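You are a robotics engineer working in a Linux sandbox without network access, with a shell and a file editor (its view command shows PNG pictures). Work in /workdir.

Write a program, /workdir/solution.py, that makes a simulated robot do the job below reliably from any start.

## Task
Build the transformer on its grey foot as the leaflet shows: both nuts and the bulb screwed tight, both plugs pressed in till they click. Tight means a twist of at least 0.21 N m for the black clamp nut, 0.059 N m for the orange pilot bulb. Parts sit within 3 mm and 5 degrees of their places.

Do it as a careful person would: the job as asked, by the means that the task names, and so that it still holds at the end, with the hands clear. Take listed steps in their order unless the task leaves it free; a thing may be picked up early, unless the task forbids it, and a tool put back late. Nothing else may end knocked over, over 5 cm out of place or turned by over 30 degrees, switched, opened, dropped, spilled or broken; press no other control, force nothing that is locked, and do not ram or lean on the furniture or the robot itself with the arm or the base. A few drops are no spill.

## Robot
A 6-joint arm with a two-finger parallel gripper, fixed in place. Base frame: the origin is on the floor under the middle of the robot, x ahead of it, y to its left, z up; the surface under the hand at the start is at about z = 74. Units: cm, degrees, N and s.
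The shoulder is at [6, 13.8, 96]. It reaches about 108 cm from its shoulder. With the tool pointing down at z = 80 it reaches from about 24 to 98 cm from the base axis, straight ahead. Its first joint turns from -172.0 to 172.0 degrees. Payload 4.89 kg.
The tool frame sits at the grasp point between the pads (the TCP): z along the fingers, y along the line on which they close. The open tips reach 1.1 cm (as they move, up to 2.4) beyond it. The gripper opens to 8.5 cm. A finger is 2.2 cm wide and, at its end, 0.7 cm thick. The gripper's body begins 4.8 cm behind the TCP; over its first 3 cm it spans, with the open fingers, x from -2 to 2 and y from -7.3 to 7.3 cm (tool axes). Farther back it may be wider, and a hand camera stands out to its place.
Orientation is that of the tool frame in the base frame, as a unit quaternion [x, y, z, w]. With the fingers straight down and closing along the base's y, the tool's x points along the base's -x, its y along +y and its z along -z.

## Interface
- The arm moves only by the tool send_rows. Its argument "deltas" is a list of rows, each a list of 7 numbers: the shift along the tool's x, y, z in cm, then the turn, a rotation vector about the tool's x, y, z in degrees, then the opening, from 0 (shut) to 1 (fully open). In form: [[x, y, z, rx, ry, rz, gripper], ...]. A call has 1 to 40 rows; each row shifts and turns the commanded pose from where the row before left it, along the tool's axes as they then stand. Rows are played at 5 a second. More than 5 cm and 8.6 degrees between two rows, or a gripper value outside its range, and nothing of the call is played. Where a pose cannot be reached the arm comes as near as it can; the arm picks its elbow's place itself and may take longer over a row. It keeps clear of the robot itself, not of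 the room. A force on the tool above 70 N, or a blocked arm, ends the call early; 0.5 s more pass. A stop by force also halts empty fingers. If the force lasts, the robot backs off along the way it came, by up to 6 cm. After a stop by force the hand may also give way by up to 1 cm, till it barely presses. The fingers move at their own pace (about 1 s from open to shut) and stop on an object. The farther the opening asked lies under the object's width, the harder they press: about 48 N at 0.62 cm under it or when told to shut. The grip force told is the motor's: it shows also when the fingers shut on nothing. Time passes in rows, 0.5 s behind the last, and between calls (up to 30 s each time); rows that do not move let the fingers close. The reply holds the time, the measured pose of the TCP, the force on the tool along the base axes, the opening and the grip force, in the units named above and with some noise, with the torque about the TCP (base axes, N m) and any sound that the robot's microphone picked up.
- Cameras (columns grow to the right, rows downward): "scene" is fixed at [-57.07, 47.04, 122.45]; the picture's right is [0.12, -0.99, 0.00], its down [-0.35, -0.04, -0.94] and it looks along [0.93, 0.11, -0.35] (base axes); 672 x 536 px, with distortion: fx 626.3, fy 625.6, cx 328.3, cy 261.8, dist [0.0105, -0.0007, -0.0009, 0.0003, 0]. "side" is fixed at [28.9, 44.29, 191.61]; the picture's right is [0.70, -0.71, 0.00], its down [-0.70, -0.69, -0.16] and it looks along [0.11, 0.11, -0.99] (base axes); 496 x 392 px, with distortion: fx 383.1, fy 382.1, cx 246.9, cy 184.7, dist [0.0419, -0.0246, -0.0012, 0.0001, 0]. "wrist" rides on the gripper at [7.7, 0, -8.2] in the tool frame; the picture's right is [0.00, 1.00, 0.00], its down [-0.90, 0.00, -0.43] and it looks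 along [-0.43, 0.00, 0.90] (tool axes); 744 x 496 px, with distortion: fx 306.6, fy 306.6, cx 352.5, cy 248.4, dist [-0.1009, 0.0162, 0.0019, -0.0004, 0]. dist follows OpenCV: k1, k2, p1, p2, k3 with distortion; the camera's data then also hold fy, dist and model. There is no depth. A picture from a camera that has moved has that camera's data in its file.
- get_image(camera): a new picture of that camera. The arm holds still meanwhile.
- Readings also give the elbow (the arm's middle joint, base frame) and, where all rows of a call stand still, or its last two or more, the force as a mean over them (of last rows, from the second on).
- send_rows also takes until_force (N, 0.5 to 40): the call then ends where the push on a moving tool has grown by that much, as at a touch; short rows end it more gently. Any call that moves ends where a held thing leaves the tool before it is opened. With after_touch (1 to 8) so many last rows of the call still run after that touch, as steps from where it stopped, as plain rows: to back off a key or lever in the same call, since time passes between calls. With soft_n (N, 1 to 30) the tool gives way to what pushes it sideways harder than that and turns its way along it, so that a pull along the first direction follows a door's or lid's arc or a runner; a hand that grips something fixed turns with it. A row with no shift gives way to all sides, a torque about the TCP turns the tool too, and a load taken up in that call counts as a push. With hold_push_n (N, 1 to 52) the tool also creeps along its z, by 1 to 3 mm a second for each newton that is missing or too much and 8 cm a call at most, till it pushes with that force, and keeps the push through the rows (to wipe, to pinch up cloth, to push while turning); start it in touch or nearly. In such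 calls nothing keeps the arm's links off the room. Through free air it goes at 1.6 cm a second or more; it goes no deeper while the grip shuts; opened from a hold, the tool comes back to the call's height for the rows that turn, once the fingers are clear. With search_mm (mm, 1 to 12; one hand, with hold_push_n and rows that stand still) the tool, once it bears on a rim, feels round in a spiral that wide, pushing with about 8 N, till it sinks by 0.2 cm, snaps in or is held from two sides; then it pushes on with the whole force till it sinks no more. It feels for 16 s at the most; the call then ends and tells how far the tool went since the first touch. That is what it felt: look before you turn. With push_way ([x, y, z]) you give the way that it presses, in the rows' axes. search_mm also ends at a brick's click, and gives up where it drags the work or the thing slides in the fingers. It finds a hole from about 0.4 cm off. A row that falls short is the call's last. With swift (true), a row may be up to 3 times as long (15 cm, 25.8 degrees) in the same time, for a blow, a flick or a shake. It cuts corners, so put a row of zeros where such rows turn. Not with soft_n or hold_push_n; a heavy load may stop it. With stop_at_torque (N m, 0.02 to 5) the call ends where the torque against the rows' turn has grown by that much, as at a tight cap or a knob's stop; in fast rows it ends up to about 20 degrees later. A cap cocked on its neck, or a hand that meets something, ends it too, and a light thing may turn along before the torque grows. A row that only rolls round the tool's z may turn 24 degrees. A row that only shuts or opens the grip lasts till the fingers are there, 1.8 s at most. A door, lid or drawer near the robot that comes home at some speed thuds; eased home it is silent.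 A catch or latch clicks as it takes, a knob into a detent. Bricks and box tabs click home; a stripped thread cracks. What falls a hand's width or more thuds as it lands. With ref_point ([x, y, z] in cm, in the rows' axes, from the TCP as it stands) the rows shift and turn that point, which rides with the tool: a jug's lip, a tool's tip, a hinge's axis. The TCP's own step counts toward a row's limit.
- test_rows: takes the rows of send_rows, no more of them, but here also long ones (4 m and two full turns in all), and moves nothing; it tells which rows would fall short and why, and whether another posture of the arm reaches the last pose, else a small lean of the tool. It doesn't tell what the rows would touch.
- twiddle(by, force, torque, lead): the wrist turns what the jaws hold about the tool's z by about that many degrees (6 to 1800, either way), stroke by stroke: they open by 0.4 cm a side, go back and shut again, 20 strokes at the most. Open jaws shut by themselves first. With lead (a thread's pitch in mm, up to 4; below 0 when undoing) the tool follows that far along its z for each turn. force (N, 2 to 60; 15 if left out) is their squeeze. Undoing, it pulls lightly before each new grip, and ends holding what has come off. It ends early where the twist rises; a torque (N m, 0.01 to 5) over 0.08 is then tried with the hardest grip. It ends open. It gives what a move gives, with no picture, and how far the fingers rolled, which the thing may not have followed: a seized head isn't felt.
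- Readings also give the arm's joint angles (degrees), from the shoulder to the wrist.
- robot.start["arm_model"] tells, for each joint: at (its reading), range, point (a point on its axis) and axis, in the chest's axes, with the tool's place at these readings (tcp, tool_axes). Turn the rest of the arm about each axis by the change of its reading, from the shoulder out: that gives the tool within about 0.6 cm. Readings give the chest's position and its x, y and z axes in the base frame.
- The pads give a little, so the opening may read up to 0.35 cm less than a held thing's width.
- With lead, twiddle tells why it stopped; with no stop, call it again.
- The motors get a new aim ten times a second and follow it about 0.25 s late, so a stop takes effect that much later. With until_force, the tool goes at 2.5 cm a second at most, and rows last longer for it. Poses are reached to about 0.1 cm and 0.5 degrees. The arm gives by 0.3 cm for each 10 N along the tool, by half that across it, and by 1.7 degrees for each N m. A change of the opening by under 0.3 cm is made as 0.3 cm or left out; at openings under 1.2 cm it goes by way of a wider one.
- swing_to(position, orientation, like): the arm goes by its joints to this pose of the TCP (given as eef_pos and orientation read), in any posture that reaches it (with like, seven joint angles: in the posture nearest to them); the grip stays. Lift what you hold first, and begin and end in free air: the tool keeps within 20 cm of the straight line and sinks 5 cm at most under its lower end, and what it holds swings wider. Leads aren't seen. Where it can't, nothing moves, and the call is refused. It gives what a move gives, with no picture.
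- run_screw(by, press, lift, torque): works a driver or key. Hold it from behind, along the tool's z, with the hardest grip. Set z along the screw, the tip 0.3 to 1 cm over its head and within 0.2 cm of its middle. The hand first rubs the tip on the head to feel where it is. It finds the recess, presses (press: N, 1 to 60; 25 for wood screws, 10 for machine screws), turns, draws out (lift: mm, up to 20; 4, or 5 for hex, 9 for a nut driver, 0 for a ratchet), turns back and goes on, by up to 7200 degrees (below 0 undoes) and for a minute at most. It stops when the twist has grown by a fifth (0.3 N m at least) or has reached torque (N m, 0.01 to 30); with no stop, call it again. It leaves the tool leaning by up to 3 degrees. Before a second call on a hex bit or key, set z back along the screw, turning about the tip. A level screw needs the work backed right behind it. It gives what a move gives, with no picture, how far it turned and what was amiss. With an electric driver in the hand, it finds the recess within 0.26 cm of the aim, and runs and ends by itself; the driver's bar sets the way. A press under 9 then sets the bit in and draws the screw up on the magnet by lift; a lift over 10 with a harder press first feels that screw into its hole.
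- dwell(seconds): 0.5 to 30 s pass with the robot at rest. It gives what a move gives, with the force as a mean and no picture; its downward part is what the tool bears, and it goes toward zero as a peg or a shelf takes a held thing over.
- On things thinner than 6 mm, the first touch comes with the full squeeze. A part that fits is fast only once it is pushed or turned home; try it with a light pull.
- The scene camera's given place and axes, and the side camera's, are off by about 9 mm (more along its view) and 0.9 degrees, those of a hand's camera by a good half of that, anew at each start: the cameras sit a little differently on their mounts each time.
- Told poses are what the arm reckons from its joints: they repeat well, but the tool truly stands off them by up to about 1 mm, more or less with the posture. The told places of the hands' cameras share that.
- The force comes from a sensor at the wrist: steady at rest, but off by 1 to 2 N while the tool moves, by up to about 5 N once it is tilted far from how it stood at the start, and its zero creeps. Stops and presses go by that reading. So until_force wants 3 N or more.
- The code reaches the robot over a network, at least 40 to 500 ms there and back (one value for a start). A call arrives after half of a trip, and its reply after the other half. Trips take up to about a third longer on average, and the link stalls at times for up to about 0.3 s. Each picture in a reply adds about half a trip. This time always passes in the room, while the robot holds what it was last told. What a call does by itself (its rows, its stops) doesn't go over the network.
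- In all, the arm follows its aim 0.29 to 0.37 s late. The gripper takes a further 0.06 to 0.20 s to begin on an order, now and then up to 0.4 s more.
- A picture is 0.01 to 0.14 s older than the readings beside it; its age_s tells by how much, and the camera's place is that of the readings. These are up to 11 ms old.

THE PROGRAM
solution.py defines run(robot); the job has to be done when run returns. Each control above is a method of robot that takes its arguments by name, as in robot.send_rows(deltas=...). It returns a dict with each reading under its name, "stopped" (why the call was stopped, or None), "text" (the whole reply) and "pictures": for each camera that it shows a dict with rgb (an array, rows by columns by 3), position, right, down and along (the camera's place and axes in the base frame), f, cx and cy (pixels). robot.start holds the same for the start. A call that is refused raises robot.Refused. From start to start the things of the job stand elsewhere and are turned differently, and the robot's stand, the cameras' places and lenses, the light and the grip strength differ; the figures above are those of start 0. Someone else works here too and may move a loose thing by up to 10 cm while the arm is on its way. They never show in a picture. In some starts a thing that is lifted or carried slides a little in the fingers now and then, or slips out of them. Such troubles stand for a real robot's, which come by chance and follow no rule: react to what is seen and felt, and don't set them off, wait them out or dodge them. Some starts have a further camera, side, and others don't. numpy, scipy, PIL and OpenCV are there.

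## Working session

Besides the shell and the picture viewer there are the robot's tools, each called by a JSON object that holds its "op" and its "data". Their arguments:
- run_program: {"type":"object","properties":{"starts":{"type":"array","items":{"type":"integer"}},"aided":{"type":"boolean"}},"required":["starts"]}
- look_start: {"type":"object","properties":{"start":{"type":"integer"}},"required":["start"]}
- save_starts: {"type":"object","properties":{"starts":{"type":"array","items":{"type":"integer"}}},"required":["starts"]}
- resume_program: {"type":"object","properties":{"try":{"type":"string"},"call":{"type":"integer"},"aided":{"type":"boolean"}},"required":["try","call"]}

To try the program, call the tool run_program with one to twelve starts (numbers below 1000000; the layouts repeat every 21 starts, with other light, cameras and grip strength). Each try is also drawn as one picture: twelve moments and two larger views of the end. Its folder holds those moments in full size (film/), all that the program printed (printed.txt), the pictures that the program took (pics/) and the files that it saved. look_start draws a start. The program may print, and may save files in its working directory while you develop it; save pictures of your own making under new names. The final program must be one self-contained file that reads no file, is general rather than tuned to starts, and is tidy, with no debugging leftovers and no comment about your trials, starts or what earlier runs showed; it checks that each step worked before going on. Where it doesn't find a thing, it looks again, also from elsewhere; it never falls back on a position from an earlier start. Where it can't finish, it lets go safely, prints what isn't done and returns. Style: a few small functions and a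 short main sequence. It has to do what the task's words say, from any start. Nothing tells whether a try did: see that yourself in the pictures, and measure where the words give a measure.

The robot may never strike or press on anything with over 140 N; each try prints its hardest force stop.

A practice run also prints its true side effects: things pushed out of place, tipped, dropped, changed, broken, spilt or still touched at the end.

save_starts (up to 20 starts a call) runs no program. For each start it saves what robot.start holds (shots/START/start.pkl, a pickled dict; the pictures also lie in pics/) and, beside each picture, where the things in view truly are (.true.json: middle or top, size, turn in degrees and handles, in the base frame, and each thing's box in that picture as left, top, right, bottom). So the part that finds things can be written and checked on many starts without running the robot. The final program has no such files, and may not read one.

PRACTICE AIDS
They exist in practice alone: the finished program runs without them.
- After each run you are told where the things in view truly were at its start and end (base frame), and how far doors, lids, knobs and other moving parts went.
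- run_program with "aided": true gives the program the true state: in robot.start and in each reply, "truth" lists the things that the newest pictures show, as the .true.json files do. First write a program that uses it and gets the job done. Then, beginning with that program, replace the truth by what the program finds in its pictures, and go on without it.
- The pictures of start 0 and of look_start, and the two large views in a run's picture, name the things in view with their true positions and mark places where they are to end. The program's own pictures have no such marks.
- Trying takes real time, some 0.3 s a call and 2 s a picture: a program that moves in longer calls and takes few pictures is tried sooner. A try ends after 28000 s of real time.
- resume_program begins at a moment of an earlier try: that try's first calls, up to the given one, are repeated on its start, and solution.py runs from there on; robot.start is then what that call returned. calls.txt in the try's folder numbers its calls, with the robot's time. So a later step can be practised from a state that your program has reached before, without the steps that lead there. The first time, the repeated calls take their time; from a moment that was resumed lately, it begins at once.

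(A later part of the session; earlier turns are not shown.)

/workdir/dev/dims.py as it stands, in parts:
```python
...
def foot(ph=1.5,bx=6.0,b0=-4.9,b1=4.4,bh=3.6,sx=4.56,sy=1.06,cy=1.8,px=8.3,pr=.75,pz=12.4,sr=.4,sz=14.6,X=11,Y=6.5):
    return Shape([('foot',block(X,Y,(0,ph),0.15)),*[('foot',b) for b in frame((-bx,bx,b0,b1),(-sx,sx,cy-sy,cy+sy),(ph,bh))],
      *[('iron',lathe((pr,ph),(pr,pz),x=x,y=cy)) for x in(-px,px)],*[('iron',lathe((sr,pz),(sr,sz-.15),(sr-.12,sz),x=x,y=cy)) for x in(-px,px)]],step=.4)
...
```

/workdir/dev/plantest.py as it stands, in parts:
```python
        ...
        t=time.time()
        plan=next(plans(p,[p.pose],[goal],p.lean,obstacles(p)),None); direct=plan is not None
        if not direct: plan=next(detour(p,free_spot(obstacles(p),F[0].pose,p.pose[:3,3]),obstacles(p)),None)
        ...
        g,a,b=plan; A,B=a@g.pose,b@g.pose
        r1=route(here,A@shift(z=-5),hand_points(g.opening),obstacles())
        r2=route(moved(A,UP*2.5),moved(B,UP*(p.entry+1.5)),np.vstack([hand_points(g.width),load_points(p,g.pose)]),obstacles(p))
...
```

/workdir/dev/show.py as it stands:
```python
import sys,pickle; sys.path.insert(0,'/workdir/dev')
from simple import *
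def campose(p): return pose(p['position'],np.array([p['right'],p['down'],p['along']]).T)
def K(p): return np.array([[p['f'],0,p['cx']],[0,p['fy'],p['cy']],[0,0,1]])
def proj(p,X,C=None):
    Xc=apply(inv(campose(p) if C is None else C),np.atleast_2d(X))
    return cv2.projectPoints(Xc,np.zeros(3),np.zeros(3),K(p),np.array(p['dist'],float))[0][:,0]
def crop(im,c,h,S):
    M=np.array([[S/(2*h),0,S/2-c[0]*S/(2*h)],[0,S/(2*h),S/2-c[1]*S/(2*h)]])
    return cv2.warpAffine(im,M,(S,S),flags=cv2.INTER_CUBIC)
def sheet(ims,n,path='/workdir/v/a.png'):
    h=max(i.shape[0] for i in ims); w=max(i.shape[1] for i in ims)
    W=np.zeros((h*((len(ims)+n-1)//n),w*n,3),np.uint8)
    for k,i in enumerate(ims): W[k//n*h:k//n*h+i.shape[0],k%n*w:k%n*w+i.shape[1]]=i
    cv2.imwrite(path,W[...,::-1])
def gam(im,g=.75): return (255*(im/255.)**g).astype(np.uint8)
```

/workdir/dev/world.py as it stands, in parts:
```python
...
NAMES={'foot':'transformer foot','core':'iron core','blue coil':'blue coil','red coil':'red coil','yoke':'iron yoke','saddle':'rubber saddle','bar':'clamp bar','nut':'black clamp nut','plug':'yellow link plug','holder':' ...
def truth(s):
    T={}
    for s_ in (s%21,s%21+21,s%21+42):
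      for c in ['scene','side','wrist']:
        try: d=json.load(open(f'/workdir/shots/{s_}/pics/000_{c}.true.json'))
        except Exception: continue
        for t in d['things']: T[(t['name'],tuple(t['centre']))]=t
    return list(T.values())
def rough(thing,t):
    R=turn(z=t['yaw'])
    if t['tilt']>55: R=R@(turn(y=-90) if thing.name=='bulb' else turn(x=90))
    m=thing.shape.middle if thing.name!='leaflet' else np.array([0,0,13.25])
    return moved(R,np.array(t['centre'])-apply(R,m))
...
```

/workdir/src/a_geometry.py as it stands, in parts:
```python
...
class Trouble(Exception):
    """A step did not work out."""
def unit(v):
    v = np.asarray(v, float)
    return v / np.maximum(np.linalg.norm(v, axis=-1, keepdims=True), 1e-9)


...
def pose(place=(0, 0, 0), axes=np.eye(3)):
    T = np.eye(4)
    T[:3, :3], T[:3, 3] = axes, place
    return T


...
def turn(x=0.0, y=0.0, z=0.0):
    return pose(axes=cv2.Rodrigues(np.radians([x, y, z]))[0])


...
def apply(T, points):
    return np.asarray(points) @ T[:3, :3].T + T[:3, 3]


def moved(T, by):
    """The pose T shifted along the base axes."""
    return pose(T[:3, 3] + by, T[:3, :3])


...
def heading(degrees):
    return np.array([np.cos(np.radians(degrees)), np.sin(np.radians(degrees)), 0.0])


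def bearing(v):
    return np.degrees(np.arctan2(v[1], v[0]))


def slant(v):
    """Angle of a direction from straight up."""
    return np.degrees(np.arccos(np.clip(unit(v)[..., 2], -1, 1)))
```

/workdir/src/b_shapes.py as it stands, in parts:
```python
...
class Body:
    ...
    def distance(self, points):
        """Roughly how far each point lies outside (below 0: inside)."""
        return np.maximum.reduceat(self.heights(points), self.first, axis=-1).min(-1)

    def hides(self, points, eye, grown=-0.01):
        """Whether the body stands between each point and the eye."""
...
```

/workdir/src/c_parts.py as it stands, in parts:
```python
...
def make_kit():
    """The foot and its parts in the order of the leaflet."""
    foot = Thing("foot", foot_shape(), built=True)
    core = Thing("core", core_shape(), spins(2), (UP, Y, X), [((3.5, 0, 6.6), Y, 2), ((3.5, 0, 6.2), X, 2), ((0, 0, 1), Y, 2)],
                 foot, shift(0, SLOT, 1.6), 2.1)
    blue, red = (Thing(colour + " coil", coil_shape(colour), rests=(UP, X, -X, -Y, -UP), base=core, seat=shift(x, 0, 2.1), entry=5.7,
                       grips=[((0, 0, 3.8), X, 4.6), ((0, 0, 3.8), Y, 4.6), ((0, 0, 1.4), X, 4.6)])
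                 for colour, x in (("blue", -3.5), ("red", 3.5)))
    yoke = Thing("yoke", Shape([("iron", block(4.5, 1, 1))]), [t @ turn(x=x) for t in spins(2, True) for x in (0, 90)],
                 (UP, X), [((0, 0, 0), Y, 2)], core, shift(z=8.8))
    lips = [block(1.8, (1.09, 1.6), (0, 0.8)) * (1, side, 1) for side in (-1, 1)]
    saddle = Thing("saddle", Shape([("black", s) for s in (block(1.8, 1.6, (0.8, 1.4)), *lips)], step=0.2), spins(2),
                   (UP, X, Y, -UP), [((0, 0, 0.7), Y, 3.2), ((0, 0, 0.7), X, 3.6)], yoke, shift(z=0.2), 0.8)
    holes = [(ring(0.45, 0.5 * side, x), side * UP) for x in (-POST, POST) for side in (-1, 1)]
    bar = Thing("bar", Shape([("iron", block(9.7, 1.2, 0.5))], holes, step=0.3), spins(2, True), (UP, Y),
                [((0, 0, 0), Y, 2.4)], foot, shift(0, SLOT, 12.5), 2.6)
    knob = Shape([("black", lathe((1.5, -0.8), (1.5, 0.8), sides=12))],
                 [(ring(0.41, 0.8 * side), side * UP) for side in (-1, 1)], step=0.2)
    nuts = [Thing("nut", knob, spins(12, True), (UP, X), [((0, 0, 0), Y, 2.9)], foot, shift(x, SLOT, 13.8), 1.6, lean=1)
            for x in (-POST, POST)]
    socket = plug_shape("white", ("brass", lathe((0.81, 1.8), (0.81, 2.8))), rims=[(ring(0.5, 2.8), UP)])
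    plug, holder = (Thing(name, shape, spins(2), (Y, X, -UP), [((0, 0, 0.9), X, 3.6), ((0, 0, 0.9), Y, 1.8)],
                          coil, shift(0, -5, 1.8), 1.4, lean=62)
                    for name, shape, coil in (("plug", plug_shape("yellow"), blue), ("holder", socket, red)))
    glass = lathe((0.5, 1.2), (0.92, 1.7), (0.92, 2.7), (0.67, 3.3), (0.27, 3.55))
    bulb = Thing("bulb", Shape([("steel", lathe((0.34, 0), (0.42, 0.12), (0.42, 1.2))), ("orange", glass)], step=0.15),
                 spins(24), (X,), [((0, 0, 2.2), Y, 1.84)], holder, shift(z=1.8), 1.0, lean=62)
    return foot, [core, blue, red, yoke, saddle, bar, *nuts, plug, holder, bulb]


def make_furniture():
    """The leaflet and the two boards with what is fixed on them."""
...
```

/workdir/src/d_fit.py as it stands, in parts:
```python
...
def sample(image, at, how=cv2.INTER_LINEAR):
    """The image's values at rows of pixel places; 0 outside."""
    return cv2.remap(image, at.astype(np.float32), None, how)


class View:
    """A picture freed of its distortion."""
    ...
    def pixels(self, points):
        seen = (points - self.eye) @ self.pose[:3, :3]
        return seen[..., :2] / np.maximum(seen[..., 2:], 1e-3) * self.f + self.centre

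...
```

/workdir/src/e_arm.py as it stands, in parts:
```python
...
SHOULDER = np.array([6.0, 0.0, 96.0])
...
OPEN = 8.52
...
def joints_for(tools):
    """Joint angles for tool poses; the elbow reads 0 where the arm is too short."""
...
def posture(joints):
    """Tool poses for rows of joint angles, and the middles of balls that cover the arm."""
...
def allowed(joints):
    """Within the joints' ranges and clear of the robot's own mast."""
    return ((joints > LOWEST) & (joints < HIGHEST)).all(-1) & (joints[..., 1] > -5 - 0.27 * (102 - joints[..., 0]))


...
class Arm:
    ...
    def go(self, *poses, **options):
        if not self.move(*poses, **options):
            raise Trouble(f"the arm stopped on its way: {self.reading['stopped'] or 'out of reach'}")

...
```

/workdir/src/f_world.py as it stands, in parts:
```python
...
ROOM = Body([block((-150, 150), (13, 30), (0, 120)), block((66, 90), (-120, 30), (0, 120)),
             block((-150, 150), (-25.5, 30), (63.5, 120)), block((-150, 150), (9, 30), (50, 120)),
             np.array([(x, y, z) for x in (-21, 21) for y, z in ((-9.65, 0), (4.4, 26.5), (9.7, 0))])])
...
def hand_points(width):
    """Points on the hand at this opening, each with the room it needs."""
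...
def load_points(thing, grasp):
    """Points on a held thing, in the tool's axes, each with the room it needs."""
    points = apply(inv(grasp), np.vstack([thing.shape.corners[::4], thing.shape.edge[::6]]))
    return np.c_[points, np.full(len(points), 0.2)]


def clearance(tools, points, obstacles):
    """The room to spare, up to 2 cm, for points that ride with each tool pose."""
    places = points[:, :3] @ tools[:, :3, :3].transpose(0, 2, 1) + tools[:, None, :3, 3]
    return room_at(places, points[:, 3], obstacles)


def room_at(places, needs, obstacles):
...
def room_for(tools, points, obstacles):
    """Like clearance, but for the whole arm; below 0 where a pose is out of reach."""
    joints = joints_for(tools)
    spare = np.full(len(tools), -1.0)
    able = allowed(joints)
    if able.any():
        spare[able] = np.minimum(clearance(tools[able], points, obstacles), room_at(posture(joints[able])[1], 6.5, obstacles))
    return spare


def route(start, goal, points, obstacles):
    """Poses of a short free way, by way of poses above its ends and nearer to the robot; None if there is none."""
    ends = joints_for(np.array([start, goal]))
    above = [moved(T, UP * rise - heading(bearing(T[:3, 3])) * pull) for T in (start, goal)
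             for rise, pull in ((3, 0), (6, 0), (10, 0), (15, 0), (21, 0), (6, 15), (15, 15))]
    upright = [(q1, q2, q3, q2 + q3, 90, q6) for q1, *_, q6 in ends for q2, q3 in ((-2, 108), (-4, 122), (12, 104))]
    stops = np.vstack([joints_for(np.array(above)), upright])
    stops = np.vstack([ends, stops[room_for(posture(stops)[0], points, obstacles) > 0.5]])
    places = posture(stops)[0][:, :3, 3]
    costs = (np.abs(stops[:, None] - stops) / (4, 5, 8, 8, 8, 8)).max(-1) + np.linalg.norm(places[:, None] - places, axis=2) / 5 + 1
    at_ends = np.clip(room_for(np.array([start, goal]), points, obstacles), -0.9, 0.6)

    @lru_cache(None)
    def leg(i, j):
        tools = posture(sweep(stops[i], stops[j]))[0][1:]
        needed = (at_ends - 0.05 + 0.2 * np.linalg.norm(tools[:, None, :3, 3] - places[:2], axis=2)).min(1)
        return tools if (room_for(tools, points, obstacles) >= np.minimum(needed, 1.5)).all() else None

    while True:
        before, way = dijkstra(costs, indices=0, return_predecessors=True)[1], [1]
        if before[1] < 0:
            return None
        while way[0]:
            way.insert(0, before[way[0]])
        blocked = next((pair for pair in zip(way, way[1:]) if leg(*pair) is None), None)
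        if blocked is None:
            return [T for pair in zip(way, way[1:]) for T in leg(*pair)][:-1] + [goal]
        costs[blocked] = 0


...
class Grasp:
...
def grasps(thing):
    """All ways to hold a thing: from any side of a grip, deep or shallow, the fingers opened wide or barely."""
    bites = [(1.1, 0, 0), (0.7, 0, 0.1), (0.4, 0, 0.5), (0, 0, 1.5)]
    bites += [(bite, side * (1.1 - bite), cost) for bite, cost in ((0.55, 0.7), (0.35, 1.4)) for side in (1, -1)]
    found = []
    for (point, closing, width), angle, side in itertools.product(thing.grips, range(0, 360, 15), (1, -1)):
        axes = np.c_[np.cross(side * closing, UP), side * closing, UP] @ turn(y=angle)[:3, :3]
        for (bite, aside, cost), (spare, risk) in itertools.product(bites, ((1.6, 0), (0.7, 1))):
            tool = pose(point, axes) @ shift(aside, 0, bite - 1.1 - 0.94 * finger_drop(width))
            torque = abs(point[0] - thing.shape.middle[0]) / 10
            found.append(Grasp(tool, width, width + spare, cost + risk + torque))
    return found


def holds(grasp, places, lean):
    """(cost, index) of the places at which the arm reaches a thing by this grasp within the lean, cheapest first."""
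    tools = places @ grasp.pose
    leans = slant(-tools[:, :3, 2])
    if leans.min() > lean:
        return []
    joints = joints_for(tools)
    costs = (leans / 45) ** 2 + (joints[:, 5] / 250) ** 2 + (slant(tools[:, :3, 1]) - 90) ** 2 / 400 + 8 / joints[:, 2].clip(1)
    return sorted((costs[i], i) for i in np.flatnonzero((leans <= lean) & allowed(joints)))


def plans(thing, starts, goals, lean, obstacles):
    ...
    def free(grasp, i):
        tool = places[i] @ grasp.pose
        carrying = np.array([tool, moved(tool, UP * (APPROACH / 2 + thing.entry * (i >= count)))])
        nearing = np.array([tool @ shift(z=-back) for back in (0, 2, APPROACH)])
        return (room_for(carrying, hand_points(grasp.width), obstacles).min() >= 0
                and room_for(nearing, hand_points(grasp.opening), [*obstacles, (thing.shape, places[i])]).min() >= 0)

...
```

```bash
cd /workdir; df -h . | tail -1; ls runs/004_start6/pics | head -4; cat runs/004_start6/pics/001_wrist.json 2>/dev/null | head -c 900; python - <<'E'
p='/workdir/src/f_world.py'; s=open(p).read()
s=s.replace("range(0, 360, 15), (1, -1)):","np.arange(0, 360, 7.5), (1, -1)):")
s=s.replace('''            torque = abs(point[0] - thing.shape.middle[0]) / 10
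            found.append(Grasp(tool, width, width + spare, cost + risk + torque))
''','''            points = hand_points(width + spare)
            if (thing.shape.distance(apply(tool, points[:, :3])) > points[:, 3]).all():
                found.append(Grasp(tool, width, width + spare, cost + risk + abs(point[0]) / 10))
''')
s=s.replace('''    joints = joints_for(tools)
    costs = (leans''','''    joints, points = joints_for(tools), hand_points(grasp.width)
    lowest = (tools[:, 2, :3] @ points[:, :3].T - points[:, 3]).min(1) + tools[:, 2, 3]
    costs = (leans''').replace("(leans <= lean) & allowed(joints))","(leans <= lean) & (lowest > BENCH) & allowed(joints))")
s=s.replace('''        return (room_for(carrying, hand_points(grasp.width), obstacles).min() >= 0
                and room_for(nearing, hand_points(grasp.opening), [*obstacles, (thing.shape, places[i])]).min() >= 0)''','''        return all(room_for(tools, hand_points(width), obstacles).min() >= 0
                   for tools, width in ((nearing, grasp.opening), (carrying, grasp.width)))''')
s=s.replace('''def route(start, goal, points, obstacles):
    """Poses of a short free way, by way of poses above its ends and nearer to the robot; None if there is none."""''','''def route(start, goal, points, obstacles, floor):
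    """Poses of a short free way that keeps above the floor except at its ends; None if there is none."""''')
s=s.replace('''        needed = (at_ends - 0.05 + 0.2 * np.linalg.norm(tools[:, None, :3, 3] - places[:2], axis=2)).min(1)
        return tools if (room_for(tools, points, obstacles) >= np.minimum(needed, 1.5)).all() else None
''','''        away = tools[:, None, :3, 3] - places[:2]
        needed = np.minimum((at_ends - 0.05 + 0.2 * np.linalg.norm(away, axis=2)).min(1), 1.5)
        low = (lowest(tools, points) < floor) & (np.linalg.norm(away[..., :2], axis=2).min(1) > 5)
        return None if low.any() or (room_for(tools, points, obstacles) < needed).any() else tools
''')
s=s.replace('''    joints, points = joints_for(tools), hand_points(grasp.width)
    lowest = (tools[:, 2, :3] @ points[:, :3].T - points[:, 3]).min(1) + tools[:, 2, 3]
''','''    joints = joints_for(tools)
    able = (leans <= lean) & allowed(joints) & (lowest(tools, hand_points(grasp.width)) > BENCH)
''').replace("np.flatnonzero((leans <= lean) & (lowest > BENCH) & allowed(joints))","np.flatnonzero(able)")
s=s.replace('''def clearance(tools, points, obstacles):
    """The room to spare, up to 2 cm, for points that ride with each tool pose."""
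    places = points[:, :3] @ tools[:, :3, :3].transpose(0, 2, 1) + tools[:, None, :3, 3]
    return room_at(places, points[:, 3], obstacles)
''','''def lowest(tools, points):
    return (tools[:, 2, :3] @ points[:, :3].T - points[:, 3]).min(1) + tools[:, 2, 3]
''')
s=s.replace('''    """Like clearance, but for the whole arm; below 0 where a pose is out of reach."""''','''    """The room to spare, up to 2 cm, for the arm and the points that ride with the tool; below 0 out of reach."""''')
s=s.replace('''        spare[able] = np.minimum(clearance(tools[able], points, obstacles), room_at(posture(joints[able])[1], 6.5, obstacles))
''','''        places = points[:, :3] @ tools[able, :3, :3].transpose(0, 2, 1) + tools[able, None, :3, 3]
        spare[able] = np.minimum(room_at(places, points[:, 3], obstacles), room_at(posture(joints[able])[1], 6.5, obstacles))
''')
s+='''

def viewpoints(point, distance, here, earlier):
    """Tool poses from which the hand's camera sees a point; near ones with a fresh line of sight come first."""
    outward, sight = bearing(point - SHOULDER), np.array([-np.sin(np.radians(20)), 0, np.cos(np.radians(20))])
    leans = [(0, 0), (0, -20), *itertools.product((-45, 0, 45), (20, 40))]
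    tools = np.array([pose(point) @ turn(z=outward + way) @ turn(y=180 - lean) @ turn(z=roll) @ pose(-MOUNT[:3, 3] - distance * sight)
                      for way, lean in leans for roll in range(0, 360, 30)])
    lines = unit((tools @ MOUNT)[:, :3, 3] - point)
    costs = np.abs(joints_for(tools) - joints_for(here)).max(1) / 100 + (slant(lines) / 45) ** 2 + slant(-tools[:, :3, 2]) / 60
    for view in earlier:
        costs += 4 * np.clip(1 - np.linalg.norm(lines - unit(view.eye - point), axis=1) / 0.6, 0, 1)
    return tools[np.argsort(costs)]
'''
open(p,'w').write(s)
p='/workdir/src/c_parts.py'; s=open(p).read()
s=s.replace('(UP, X), [((0, 0, 0), Y, 2.9)], foot','(UP, X), [((0, 0, 0), Y, 2.9), ((0, 0, 0), heading(75), 3)],\n                  foot')
open(p,'w').write(s)
E
cat > src/h_cell.py <<'E'
from f_world import *

# ---------------------------------------------------------------- moving and looking


class Cell:
    """The robot and what it knows of the things around it."""

    def __init__(self, robot):
        self.arm = Arm(robot)
        self.foot, self.parts = make_kit()
        self.leaflet, *self.boards = make_furniture()
        self.fix = np.eye(4)        # how the hand's camera is off its told place
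        self.held = self.in_hand = None

    def things(self, *skip):
        return [t for t in (self.foot, *self.parts, *self.boards) if t.pose is not None and t not in (self.held, *skip)]

    def obstacles(self, *skip):
        room = [] if self.leaflet.pose is None else [(ROOM, self.leaflet.pose)]
        return room + [(t.shape, t.pose) for t in self.things(*skip)]

    def points(self):
        """The points that ride with the tool."""
        hand = hand_points(round(self.arm.width, 1))
        return np.vstack([hand, load_points(self.held, inv(self.in_hand))]) if self.held else hand

    def way_to(self, goal):
        tallest = max([2 * p.shape.half[2] for p in self.parts if not p.built and p is not self.held], default=0)
        return route(self.arm.pose, goal, self.points(), self.obstacles(), BENCH + 1.5 + tallest)

    def travel(self, goal):
        way = self.way_to(goal)
        if way is None:
            raise Trouble("no free way")
        self.arm.go(*way, rest=2)

    def look(self):
        picture = self.arm.robot.get_image(camera="wrist")["pictures"]["wrist"]
        return View(picture, self.arm.pose, self.arm.width, self.fix)

    def look_at(self, point, distance, earlier=(), target=None):
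        """Takes a picture of a point, from another side than the earlier views."""
        for reach in (distance, distance + 7, distance + 16):
            tools = viewpoints(point, reach, self.arm.pose, earlier)
            for tool in tools[room_for(tools, self.points(), self.obstacles()) > 1.5][:25]:
                eye = (tool @ MOUNT)[:3, 3]
                if not any(body.hides(apply(inv(T), [point + UP]), apply(inv(T), eye))[0] for body, T in self.obstacles(target)):
                    way = self.way_to(tool)
                    if way:
                        self.arm.go(*way, rest=2)
                        return self.look()
        raise Trouble("no place to look from")
E
sed -i 's/hand_points(g.opening),obstacles())/hand_points(g.opening),obstacles(),80)/; s/,obstacles(p))$/,obstacles(p),80)/' dev/plantest.py; export OMP_NUM_THREADS=1; time python dev/plantest.py 17
```

```text
/dev/vda        252G  1.6G   80G   2% /
000_scene.json
000_scene.png
000_side.json
000_side.png
== 17 [33.2 58.6 74. ]
core       RG cost 1.0 lean 52 38 [78. 47. 87. 91. 56. 31.] [  3.  10. 154. 166.  53. -86.] 39 45 1.2 1.3 [30.   31.1  74.05]
core          cost 0.3 lean 0 0 [ 36.   3. 142. 145.  90.  36.] [ 51.  28. 103. 131.  90. -48.] 22 25 0.2 0.7 
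blue coil  RG cost 0.0 lean 8 8 [ 80.  62.  53. 119.  96.  51.] [ 34.  19. 141. 167.  87. -26.] 39 None 4.4 5.3 [30.95 34.75 74.05]
blue coil     cost 0.0 lean 0 0 [ 36.  15. 135. 150.  90.  66.] [ 51.  29. 103. 132.  90. -48.] 15 26 0.3 0.7 
red coil      cost 0.0 lean 0 0 [ 29.  26. 117. 143.  90. -96.] [ 56.  35.  92. 128.  90. -43.] 16 19 1.6 1.8 
yoke          cost 0.0 lean 0 0 [ 59.  16. 140. 156.  90. -54.] [ 54.  30.  97. 126.  90. -45.] 19 19 0.3 0.4 
saddle        cost 0.5 lean 0 0 [ 86.  32. 109. 141.  90. -86.] [ 54.  28.  96. 124.  90. -45.] 17 20 0.8 0.9 
bar           cost 1.4 lean 0 0 [ 81.  41.  90. 131.  90.  72.] [ 54.  28.  94. 122.  90. -45.] 15 16 1.3 1.4 
nut NO PLAN 6.9 [66.3 84.5 74.8]
nut        RG cost 1.5 lean 30 30 [ 35.  82.  20. 132.  83. -12.] [ 17.  34. 135. 198.  84. -11.] 24 44 2.4 2.5 [52.   31.1  74.85]
nut           cost 0.1 lean 0 0 [ 20.  30. 115. 145.  90. -10.] [ 59.  35.  81. 116.  90. -40.] 14 23 0.5 0.6 
plug          cost 0.7 lean 45 45 [ 41.  61.  57.  88. 126. 134.] [40. 50. 66. 76. 69. 23.] 25 18 1.1 1.2 
holder     RG cost 0.1 lean 0 0 [ 42.  45.  85. 130.  90.  63.] [ 28.  30. 114. 145.  90.  -2.] 15 15 2.3 2.4 [48.61 37.45 74.95]
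holder        cost 1.5 lean 45 45 [ 26.  46. 138. 228.  87.  -3.] [44. 58. 51. 70. 66. 26.] 28 49 0.2 0.4 
bulb          cost 0.5 lean 30 60 [ 42.  52.  84. 167.  89.  -1.] [36. 50. 70. 77. 43. 38.] 29 27 1.0 1.1 
real	0m28.149s
user	0m27.993s
sys	0m0.141s
```

```bash
cd /workdir; python - <<'E'
p='/workdir/src/f_world.py'; s=open(p).read()
old=s[s.index("    above = [moved("):s.index("    upright = [")]
s=s.replace(old,'''    steps = [*itertools.product((3, 6, 10, 15, 21), (0,), (0,)), *itertools.product((8, 16), (14,), (-50, 0, 50))]
    above = [moved(T, UP * rise - heading(bearing(T[:3, 3]) + way) * pull) for T in (start, goal) for rise, pull, way in steps]
''')
open(p,'w').write(s)
E
cat > dev/logged.py <<'E'
import sys,pickle,time; sys.path.insert(0,'/workdir/src')
import numpy as np, cv2
np.set_printoptions(precision=2,suppress=True,linewidth=220)
USUAL=('stopped','text','clock','eef_pos','orientation','ft_force','torque','gripper_width','grip_force','joint angles','elbow',"joints allow a turn about the tool's z of",'chest position','chest axes','truth','pictures','mean force')
class Logged:
    """Wraps the robot: one line a call, pictures and truth kept."""
    def __init__(s,robot):
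        s.robot=robot; s.start=robot.start; s.Refused=robot.Refused; s.n=0; s.log=[]; s.tag=''; s.truth={}; s.last=robot.start
        s.note(robot.start)
        for c,p in (robot.start.get('pictures') or {}).items(): s.keep(c,p,robot.start.get('truth'))
    def note(s,r):
        for t in r.get('truth') or []:
            L=s.truth.setdefault(t['name'],[])
            if 'nut' in t['name']:
                L[:]=[o for o in L if np.linalg.norm(np.subtract(o['centre'],t['centre']))>2][-1:]+[t]
            else: L[:]=[t]
    def keep(s,cam,p,truth):
        p=dict(p); p['png']=cv2.imencode('.png',p.pop('rgb'),[cv2.IMWRITE_PNG_COMPRESSION,1])[1]
        s.log.append(dict(n=s.n,tag=s.tag,cam=cam,pic=p,truth=truth,r={k:s.last[k] for k in('eef_pos','orientation','gripper_width','clock')}))
    def save(s,**more): pickle.dump(dict(log=s.log,truth=s.truth,**more),open('log.pkl','wb'))
    def __getattr__(s,name):
        def call(**k):
            r=getattr(s.robot,name)(**k); s.n+=1; s.note(r)
            if name=='get_image': s.keep(k['camera'],r['pictures'][k['camera']],r.get('truth')); print(f'  #{s.n} pic {len(s.log)-1} {s.tag}',flush=True); return r
            if 'eef_pos' in r:
                s.last=r; opts={a:b for a,b in k.items() if a!='deltas'}
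                print(f"  #{s.n} {r['clock']:.1f}s {name if name!='send_rows' else len(k['deltas'])} {opts or ''} p={r['eef_pos']} F={r.get('mean force',r['ft_force'])} M={r['torque']} w={r['gripper_width']}/{r['grip_force']}",r['stopped'] or '',{a:b for a,b in r.items() if a not in USUAL} or '',flush=True)
            return r
        return call
def load(run):
    import glob
    D=pickle.load(open(sorted(glob.glob(f'/workdir/runs/{run}*/log.pkl'))[-1],'rb'))
    return D
def picture(l): return {**l['pic'],'rgb':cv2.imdecode(l['pic']['png'],1)}
E
cat > dev/collect.py <<'E'
import sys,traceback; sys.path.insert(0,'/workdir/dev')
from logged import *
from h_cell import *
from world import NAMES,rough
def from_truth(cell,robot):
    nuts=list(robot.truth.get('black clamp nut',[]))
    for th in [cell.foot,*cell.parts,cell.leaflet,*cell.boards]:
        name=NAMES.get(th.name) or ('left' if th is cell.boards[0] else 'right')+' transformer parts board'
        L=[nuts.pop()] if th.name=='nut' and nuts else robot.truth.get(name,[]) if th.name!='nut' else []
        if L: th.pose=rough(th,L[0])
def work_bearing(picture):
    view=View(picture,np.eye(4),OPEN)
    grid=np.array([r*heading(b)+(*SHOULDER[:2],BENCH) for r in range(36,100,2) for b in range(-100,140,2)])
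    rgb=sample(view.rgb,view.pixels(grid)[None])[0].astype(float)+1
    wood=(rgb[:,0]>1.35*rgb[:,2])&(rgb[:,1]>1.15*rgb[:,2])&(sample(view.valid,view.pixels(grid)[None])[0]>0)
    b=np.array([bearing(g-SHOULDER) for g in grid[wood]])
    print('wood',wood.sum(),np.percentile(b,[3,50,97]))
    return np.percentile(b,[3,97]).mean()
def run(robot):
    robot=Logged(robot); cell=Cell(robot); arm=cell.arm
    try:
        mid=work_bearing(robot.start['pictures']['scene'])
        now=bearing(arm.pose[:3,3]-SHOULDER)
        robot.tag='wide'
        for b in (mid+28,mid,mid-28)[::1 if now>mid else -1]:
            cell.travel(pose(SHOULDER+52*heading(b)+UP*8)@turn(z=b)@turn(y=180-20)); cell.look()
        from_truth(cell,robot)
        print({t.name:t.pose is not None for t in [cell.foot,*cell.parts,cell.leaflet,*cell.boards]})
        print('foot bearing',bearing(cell.foot.pose[:3,3]-SHOULDER),'mid',mid)
        robot.tag='foot'; views=[]
        for k in range(4): views.append(cell.look_at(cell.foot.pose[:3,3]+UP*4,30,views,cell.foot))
        robot.tag='survey'
        for x,y in [(-15,-45),(-45,-45),(-42,-15),(-15,-15),(15,-15),(42,-15),(45,-45),(15,-45)]:
            try: cell.look_at(apply(cell.leaflet.pose,(x,y,1)),35,target=cell.foot)
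            except Trouble as e: print('TROUBLE',x,y,e)
        from_truth(cell,robot)
        for p in cell.parts:
            robot.tag=p.name; views=[]
            if p.pose is None: print('UNKNOWN',p.name); continue
            try:
                for k in range(2): views.append(cell.look_at(apply(p.pose,p.shape.middle),17+p.shape.radius,views,p))
            except Trouble as e: print('TROUBLE',p.name,e)
        robot.tag='stands'; views=[]
        for k in range(2): views.append(cell.look_at(apply(cell.boards[1].pose,(0,-10,2.5)),20,views,cell.boards[1]))
    except Exception: traceback.print_exc(file=sys.stdout)
    robot.save()
E
cat > solution.py <<'E'
import sys; sys.path.insert(0,'/workdir/dev')
from collect import run
E
export OMP_NUM_THREADS=1; python - <<'E'
import sys; sys.path.insert(0,'/workdir/dev')
from collect import *
from world import truth
for s in [*range(24),38,42,59]:
    r=pickle.load(open(f'shots/{s}/start.pkl','rb')); f=[t for t in truth(s) if 'foot' in t['name']][0]
    print(s,round(work_bearing(r['pictures']['scene'])),round(bearing(np.array(f['centre'])-SHOULDER)),round(bearing(np.array(r['eef_pos'])-SHOULDER)))
E
```

```text
wood 363 [ 8. 28. 88.]
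0 48 57 16
wood 329 [-50. -24.  38.]
1 -6 -7 16
wood 290 [-8.66 42.   60.  ]
2 26 23 42
wood 314 [32. 80. 98.]
3 65 62 97
wood 298 [26. 74. 94.]
4 60 54 33
wood 397 [-36. -12.  44.]
5 4 15 -5
wood 288 [ 30.  82. 100.]
6 65 61 93
wood 323 [ 30.  82. 106.]
7 68 59 93
wood 387 [-50.   4.  38.]
8 -6 -10 -49
wood 383 [-46. -20.  38.]
9 -4 -7 -28
wood 378 [-56. -29.  38.]
10 -9 -8 -31
wood 296 [ 32.  84. 106.]
11 69 63 102
wood 286 [32. 80. 98.]
12 65 54 21
wood 305 [ 6. 28. 76.]
13 41 40 57
wood 347 [-38. -16.  44.]
14 3 1 -27
wood 349 [-34.  -8.  44.]
15 5 8 -38
wood 310 [26. 75. 98.]
16 62 59 27
wood 350 [ 30.  80. 102.]
17 66 65 68
wood 345 [-42. -18.  44.]
18 1 10 15
wood 376 [-82. -60. -10.]
19 -46 -47 -65
wood 327 [-80. -60.  -4.]
20 -42 -40 -46
wood 364 [10. 30. 90.]
21 50 57 48
wood 391 [-52. -14.  36.]
22 -8 -7 -18
wood 307 [-10.  42.  62.]
23 26 23 -18
wood 365 [ 32.  82. 102.]
38 67 65 101
wood 359 [13.48 32.   90.  ]
42 52 57 101
wood 358 [ 32.  82. 106.]
59 69 65 76
```

{"op": "run_program", "data": {"starts": [1,17], "aided": true}}

```text
start 1: the program ran to its end; ended at 144 s after 76 calls; force stops 0; side effects: none; picture: runs/007_start1/film.png
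truly, at the start (base frame, cm): transformer foot middle [64.6, -7.0, 81.3], turned 104.0 degrees; iron core middle [86.0, 20.7, 77.9], turned -164.0 degrees; blue coil middle [58.5, 18.7, 77.5], turned -118.0 degrees; red coil middle [53.5, -30.9, 77.5], turned -27.0 degrees; iron yoke middle [49.0, 20.3, 75.9], turned -83.0 degrees; rubber saddle middle [43.5, 40.2, 74.7], turned -67.0 degrees; clamp bar middle [74.0, 31.4, 76.2], turned -75.0 degrees; black clamp nut middle [47.8, -55.1, 75.7], turned 154.0 degrees; black clamp nut middle [75.7, -40.0, 75.7], turned -83.0 degrees; yellow link plug middle [71.4, -56.2, 74.9], turned -82.0 degrees; white bulb holder middle [56.8, -60.6, 74.9], turned -131.0 degrees; orange pilot bulb middle [61.3, -51.3, 75.8], turned 129.0 degrees; left transformer parts board middle [62.4, 28.3, 74.8], turned -75.0 degrees; transformer leaflet middle [88.1, -8.0, 87.3], turned -90.0 degrees
truly, at the end (base frame, cm): transformer foot middle [64.6, -7.0, 81.3], turned 104.0 degrees; iron core middle [86.0, 20.7, 77.9], turned -164.0 degrees; blue coil middle [58.5, 18.7, 77.5], turned -118.0 degrees; red coil middle [53.5, -30.9, 77.5], turned -27.0 degrees; iron yoke middle [49.0, 20.3, 75.9], turned -83.0 degrees; rubber saddle middle [43.5, 40.2, 74.7], turned -67.0 degrees; clamp bar middle [74.0, 31.4, 76.2], turned -75.0 degrees; black clamp nut middle [47.8, -55.1, 75.7], turned 154.0 degrees; black clamp nut middle [75.7, -40.0, 75.7], turned -83.0 degrees; yellow link plug middle [71.4, -56.2, 74.9], turned -82.0 degrees; white bulb holder middle [56.8, -60.6, 74.9], turned -131.0 degrees; orange pilot bulb middle [61.3, -51.3, 75.8], turned 129.0 degrees; right transformer parts board middle [59.9, -42.5, 75.2],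 turned -77.0 degrees
.02, -0.03, 0.01] w=8.52/0.0  
  #34 pic 19 blue coil
  #35 67.1s 9  p=[54.55, 20.6, 89.66] F=[-0.94, 0.24, 0.35] M=[-0.05, -0.01, 0.02] w=8.52/0.1  
  #36 pic 20 blue coil
  #37 71.8s 15  p=[53.27, -30.88, 90.52] F=[0.34, -0.66, -0.36] M=[0.01, 0.1, 0.01] w=8.52/0.1  
  #38 pic 21 red coil
  #39 75.5s 10  p=[51.82, -22.79, 87.33] F=[-0.38, 0.56, -1.52] M=[-0.2, -0.03, 0.1] w=8.52/0.0  
  #40 pic 22 red coil
  #41 80.4s 16  p=[48.64, 20.35, 88.24] F=[-0.18, 0.08, -0.13] M=[0.11, 0.04, 0.01] w=8.52/0.0  
  #42 pic 23 yoke
  #43 84.1s 10  p=[45.11, 18.8, 87.4] F=[-1.86, 0.4, 0.43] M=[-0.06, -0.18, -0.04] w=8.52/0.0  
  #44 pic 24 yoke
  #45 87.6s 9  p=[42.44, 40.37, 84.79] F=[0.19, 0.11, -0.09] M=[0.05, 0.02, 0.02] w=8.52/0.0  
  #46 pic 25 saddle
  #47 92.9s 18  p=[44.25, 40.92, 84.81] F=[-0.76, -0.33, -0.38] M=[0.06, -0.13, 0.01] w=8.52/0.1  
  #48 pic 26 saddle
  #49 96.3s 9  p=[72.66, 30.7, 93.19] F=[0.08, -0.36, -0.4] M=[0.03, -0.07, 0.01] w=8.52/0.0  
  #50 pic 27 bar
  #51 100.0s 10  p=[79.11, 32.43, 92.4] F=[1.86, -0.05, -0.44] M=[-0.01, 0.29, -0.03] w=8.52/0.0  
  #52 pic 28 bar
  #53 105.8s 20  p=[76.48, -38.85, 84.83] F=[0.66, -0.65, -0.15] M=[-0.07, 0.1, 0.01] w=8.52/0.0  
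  #54 pic 29 nut
  #55 109.3s 9  p=[76.14, -36.55, 84.61] F=[-0.05, -0.42, -0.77] M=[-0.04, 0.02, 0.03] w=8.52/0.1  
  #56 pic 30 nut
  #57 112.9s 10  p=[49.18, -54.96, 85.05] F=[0.0, 0.05, 0.04] M=[0.0, 0.11, 0.0] w=8.52/0.0  
  #58 pic 31 nut
  #59 118.2s 18  p=[47.29, -56.3, 85.06] F=[0.47, -0.45, -0.05] M=[0.06, 0.04, 0.0] w=8.52/0.0  
  #60 pic 32 nut
  #61 121.5s 8  p=[70.69, -57.0, 84.97] F=[0.38, -0.6, -0.11] M=[0.1, 0.01, 0.01] w=8.52/0.0  
  #62 pic 33 plug
  #63 125.1s 10  p=[64.16, -56.72, 81.98] F=[-3.19, 0.07, 1.25] M=[0.0, -0.16, 0.03] w=8.52/0.1  
  #64 pic 34 plug
  #65 128.2s 7  p=[52.38, -60.25, 83.9] F=[-2.37, -0.56, -0.09] M=[0.09, -0.11, 0.06] w=8.52/0.1  
  #66 pic 35 holder
  #67 131.4s 8  p=[56.16, -57.61, 84.43] F=[-0.32, -0.61, -1.42] M=[-0.06, -0.02, 0.04] w=8.52/0.1  
  #68 pic 36 holder
  #69 134.1s 5  p=[60.01, -51.67, 85.33] F=[-0.19, -0.13, -0.36] M=[0.14, -0.09, 0.01] w=8.52/0.0  
  #70 pic 37 bulb
  #71 137.4s 8  p=[54.28, -51.55, 82.24] F=[-2.82, 0.56, 1.47] M=[-0.06, -0.2, -0.02] w=8.52/0.1  
  #72 pic 38 bulb
  #73 140.3s 6  p=[45.68, -44.72, 86.06] F=[-2.67, 0.3, 0.03] M=[0.06, -0.21, 0.05] w=8.52/0.0  
  #74 pic 39 stands
  #75 143.6s 8  p=[49.48, -41.5, 86.61] F=[-0.09, -0.1, -1.44] M=[-0.11, 0.05, 0.02] w=8.52/0.1  
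  #76 pic 40 stands

start 17: the program ran to its end; ended at 120 s after 76 calls; force stops 0; side effects: none; picture: runs/007_start17/film.png
truly, at the start (base frame, cm): transformer foot middle [33.2, 58.6, 81.3], turned 99.0 degrees; iron core middle [-14.5, 58.3, 75.0], turned 124.0 degrees; blue coil middle [9.0, 84.8, 76.6], turned -62.0 degrees; red coil middle [46.5, 37.9, 76.6], turned 125.0 degrees; iron yoke middle [13.6, 39.0, 75.5], turned 113.0 degrees; rubber saddle middle [-3.2, 58.2, 75.6], turned -8.0 degrees; clamp bar middle [2.3, 68.8, 76.2], turned 9.0 degrees; black clamp nut middle [66.3, 84.5, 74.8], turned 69.0 degrees; black clamp nut middle [79.9, 72.2, 75.0], turned 19.0 degrees; yellow link plug middle [60.5, 43.7, 75.8], turned -173.0 degrees; white bulb holder middle [49.7, 56.3, 74.9], turned -111.0 degrees; orange pilot bulb middle [57.9, 65.8, 75.8], turned 44.0 degrees; left transformer parts board middle [4.1, 56.9, 74.8], turned 9.0 degrees; transformer leaflet middle [38.0, 83.1, 87.3], turned 0.0 degrees
truly, at the end (base frame, cm): transformer foot middle [33.2, 58.6, 81.3], turned 99.0 degrees; iron core middle [-14.5, 58.3, 75.0], turned 124.0 degrees; blue coil middle [9.0, 84.8, 76.6], turned -62.0 degrees; red coil middle [46.5, 37.9, 76.6], turned 125.0 degrees; iron yoke middle [13.6, 39.0, 75.5], turned 113.0 degrees; rubber saddle middle [-3.2, 58.2, 75.6], turned -8.0 degrees; clamp bar middle [2.3, 68.8, 76.2], turned 9.0 degrees; black clamp nut middle [66.3, 84.5, 74.8], turned 69.0 degrees; black clamp nut middle [79.9, 72.2, 75.0], turned 19.0 degrees; yellow link plug middle [60.5, 43.7, 75.8], turned -173.0 degrees; white bulb holder middle [49.7, 56.3, 74.9], turned -111.0 degrees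; orange pilot bulb middle [57.9, 65.8, 75.8], turned 44.0 degrees; right transformer parts board middle [70.6, 53.8, 75.2], turned 7.0 degrees
 88.68] F=[0.04, -0.51, 0.33] M=[0.12, -0.04, -0.01] w=8.51/0.0  
  #34 pic 19 blue coil
  #35 55.9s 7  p=[8.67, 76.55, 86.47] F=[0.15, -1.35, 0.17] M=[0.13, 0.07, 0.02] w=8.51/0.0  
  #36 pic 20 blue coil
  #37 60.1s 16  p=[46.28, 37.66, 89.29] F=[0.61, -0.05, 0.07] M=[0.01, 0.02, 0.0] w=8.51/0.0  
  #38 pic 21 red coil
  #39 62.8s 8  p=[38.18, 38.17, 86.53] F=[0.18, -0.87, 1.2] M=[0.12, 0.12, 0.04] w=8.51/0.1  
  #40 pic 22 red coil
  #41 65.6s 9  p=[9.97, 36.64, 86.8] F=[-0.3, -0.65, -0.05] M=[0.06, 0.09, 0.02] w=8.51/0.1  
  #42 pic 23 yoke
  #43 68.2s 8  p=[15.62, 35.51, 87.05] F=[-0.34, -0.24, -0.47] M=[-0.02, -0.06, -0.04] w=8.51/0.0  
  #44 pic 24 yoke
  #45 71.4s 11  p=[-3.52, 57.21, 85.79] F=[-0.22, 0.11, 0.03] M=[0.05, 0.05, 0.01] w=8.51/0.1  
  #46 pic 25 saddle
  #47 74.4s 10  p=[-3.67, 54.66, 85.17] F=[0.14, -0.03, 0.01] M=[-0.01, 0.05, 0.0] w=8.51/0.1  
  #48 pic 26 saddle
  #49 76.5s 5  p=[-0.21, 64.88, 92.56] F=[0.36, -0.5, 0.07] M=[0.17, 0.01, 0.01] w=8.51/0.1  
  #50 pic 27 bar
  #51 79.3s 9  p=[2.95, 70.09, 93.19] F=[-0.13, -0.16, -0.07] M=[0.0, 0.04, -0.01] w=8.51/0.1  
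  #52 pic 28 bar
  #53 84.6s 21  p=[76.39, 69.84, 83.52] F=[0.12, -0.25, 0.18] M=[0.01, 0.04, 0.01] w=8.51/0.1  
  #54 pic 29 nut
  #55 87.9s 7  p=[78.59, 66.2, 82.21] F=[0.11, -0.24, -0.1] M=[0.03, 0.05, 0.01] w=8.51/0.0  
  #56 pic 30 nut
  #57 91.6s 9  p=[65.94, 78.34, 81.97] F=[0.28, -0.64, -0.12] M=[0.07, 0.04, 0.01] w=8.51/0.0  
  #58 pic 31 nut
  #59 98.4s 29  p=[68.54, 78.26, 81.56] F=[0.11, -0.62, -0.36] M=[0.05, 0.06, 0.01] w=8.51/0.1  
  #60 pic 32 nut
  #61 102.0s 13  p=[64.03, 45.98, 85.07] F=[0.4, 0.61, -0.39] M=[-0.12, 0.01, 0.05] w=8.51/0.1  
  #62 pic 33 plug
  #63 104.7s 8  p=[61.08, 40.68, 85.49] F=[0.07, -0.11, -0.25] M=[0.02, 0.08, 0.0] w=8.51/0.1  
  #64 pic 34 plug
  #65 107.1s 7  p=[50.71, 56.64, 84.87] F=[0.19, 0.04, 0.05] M=[0.01, 0.01, 0.01] w=8.51/0.1  
  #66 pic 35 holder
  #67 110.1s 10  p=[52.63, 58.31, 84.28] F=[-0.06, 0.4, -0.1] M=[-0.08, 0.02, 0.01] w=8.51/0.0  
  #68 pic 36 holder
  #69 112.1s 5  p=[58.93, 65.04, 85.26] F=[0.56, 0.49, 0.08] M=[0.0, 0.02, -0.01] w=8.51/0.0  
  #70 pic 37 bulb
  #71 115.1s 10  p=[58.77, 58.74, 82.28] F=[0.16, -0.37, 0.07] M=[0.05, 0.03, -0.02] w=8.51/0.0  
  #72 pic 38 bulb
  #73 117.7s 8  p=[70.92, 39.51, 86.14] F=[0.18, -0.61, -0.38] M=[-0.02, 0.01, -0.02] w=8.51/0.1  
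  #74 pic 39 stands
  #75 120.3s 8  p=[68.5, 43.79, 86.55] F=[0.5, -0.39, 0.17] M=[0.05, 0.07, -0.02] w=8.51/0.0  
  #76 pic 40 stands
```

```bash
cd /workdir; python - <<'E'
p='/workdir/dev/logged.py'; s=open(p).read()
s=s.replace("        s.note(robot.start)\n","        s.note(robot.start); s.out=sys.stdout; sys.stdout=open('log.txt','w',buffering=1)\n")
s=s.replace("    def save(s,**more): pickle.dump(dict(log=s.log,truth=s.truth,**more),open('log.pkl','wb'))","    def save(s,**more): pickle.dump(dict(log=s.log,truth=s.truth,**more),open('log.pkl','wb')); sys.stdout=s.out; print(''.join(l[:200] for l in open('log.txt') if l.startswith(('!','Traceback')))[-1500:])")
open(p,'w').write(s)
p='/workdir/dev/collect.py'; s=open(p).read()
s=s.replace("'TROUBLE'","'! TROUBLE'").replace("'UNKNOWN'","'! UNKNOWN'")
open(p,'w').write(s)
E
export OMP_NUM_THREADS=1; python - <<'E'
import sys; sys.path.insert(0,'/workdir/dev')
from logged import *
from show import sheet,gam
D=load('007_start17')
ims=[]
for i,l in enumerate(D['log'][3:18]):
    im=cv2.resize(picture(l)['rgb'],(496,330),interpolation=cv2.INTER_AREA); cv2.putText(im,f"{i+3} {l['tag']}",(5,20),0,.7,(255,255,0),2); ims.append(im)
sheet(ims,4)
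E
```

```text
(no output)
```

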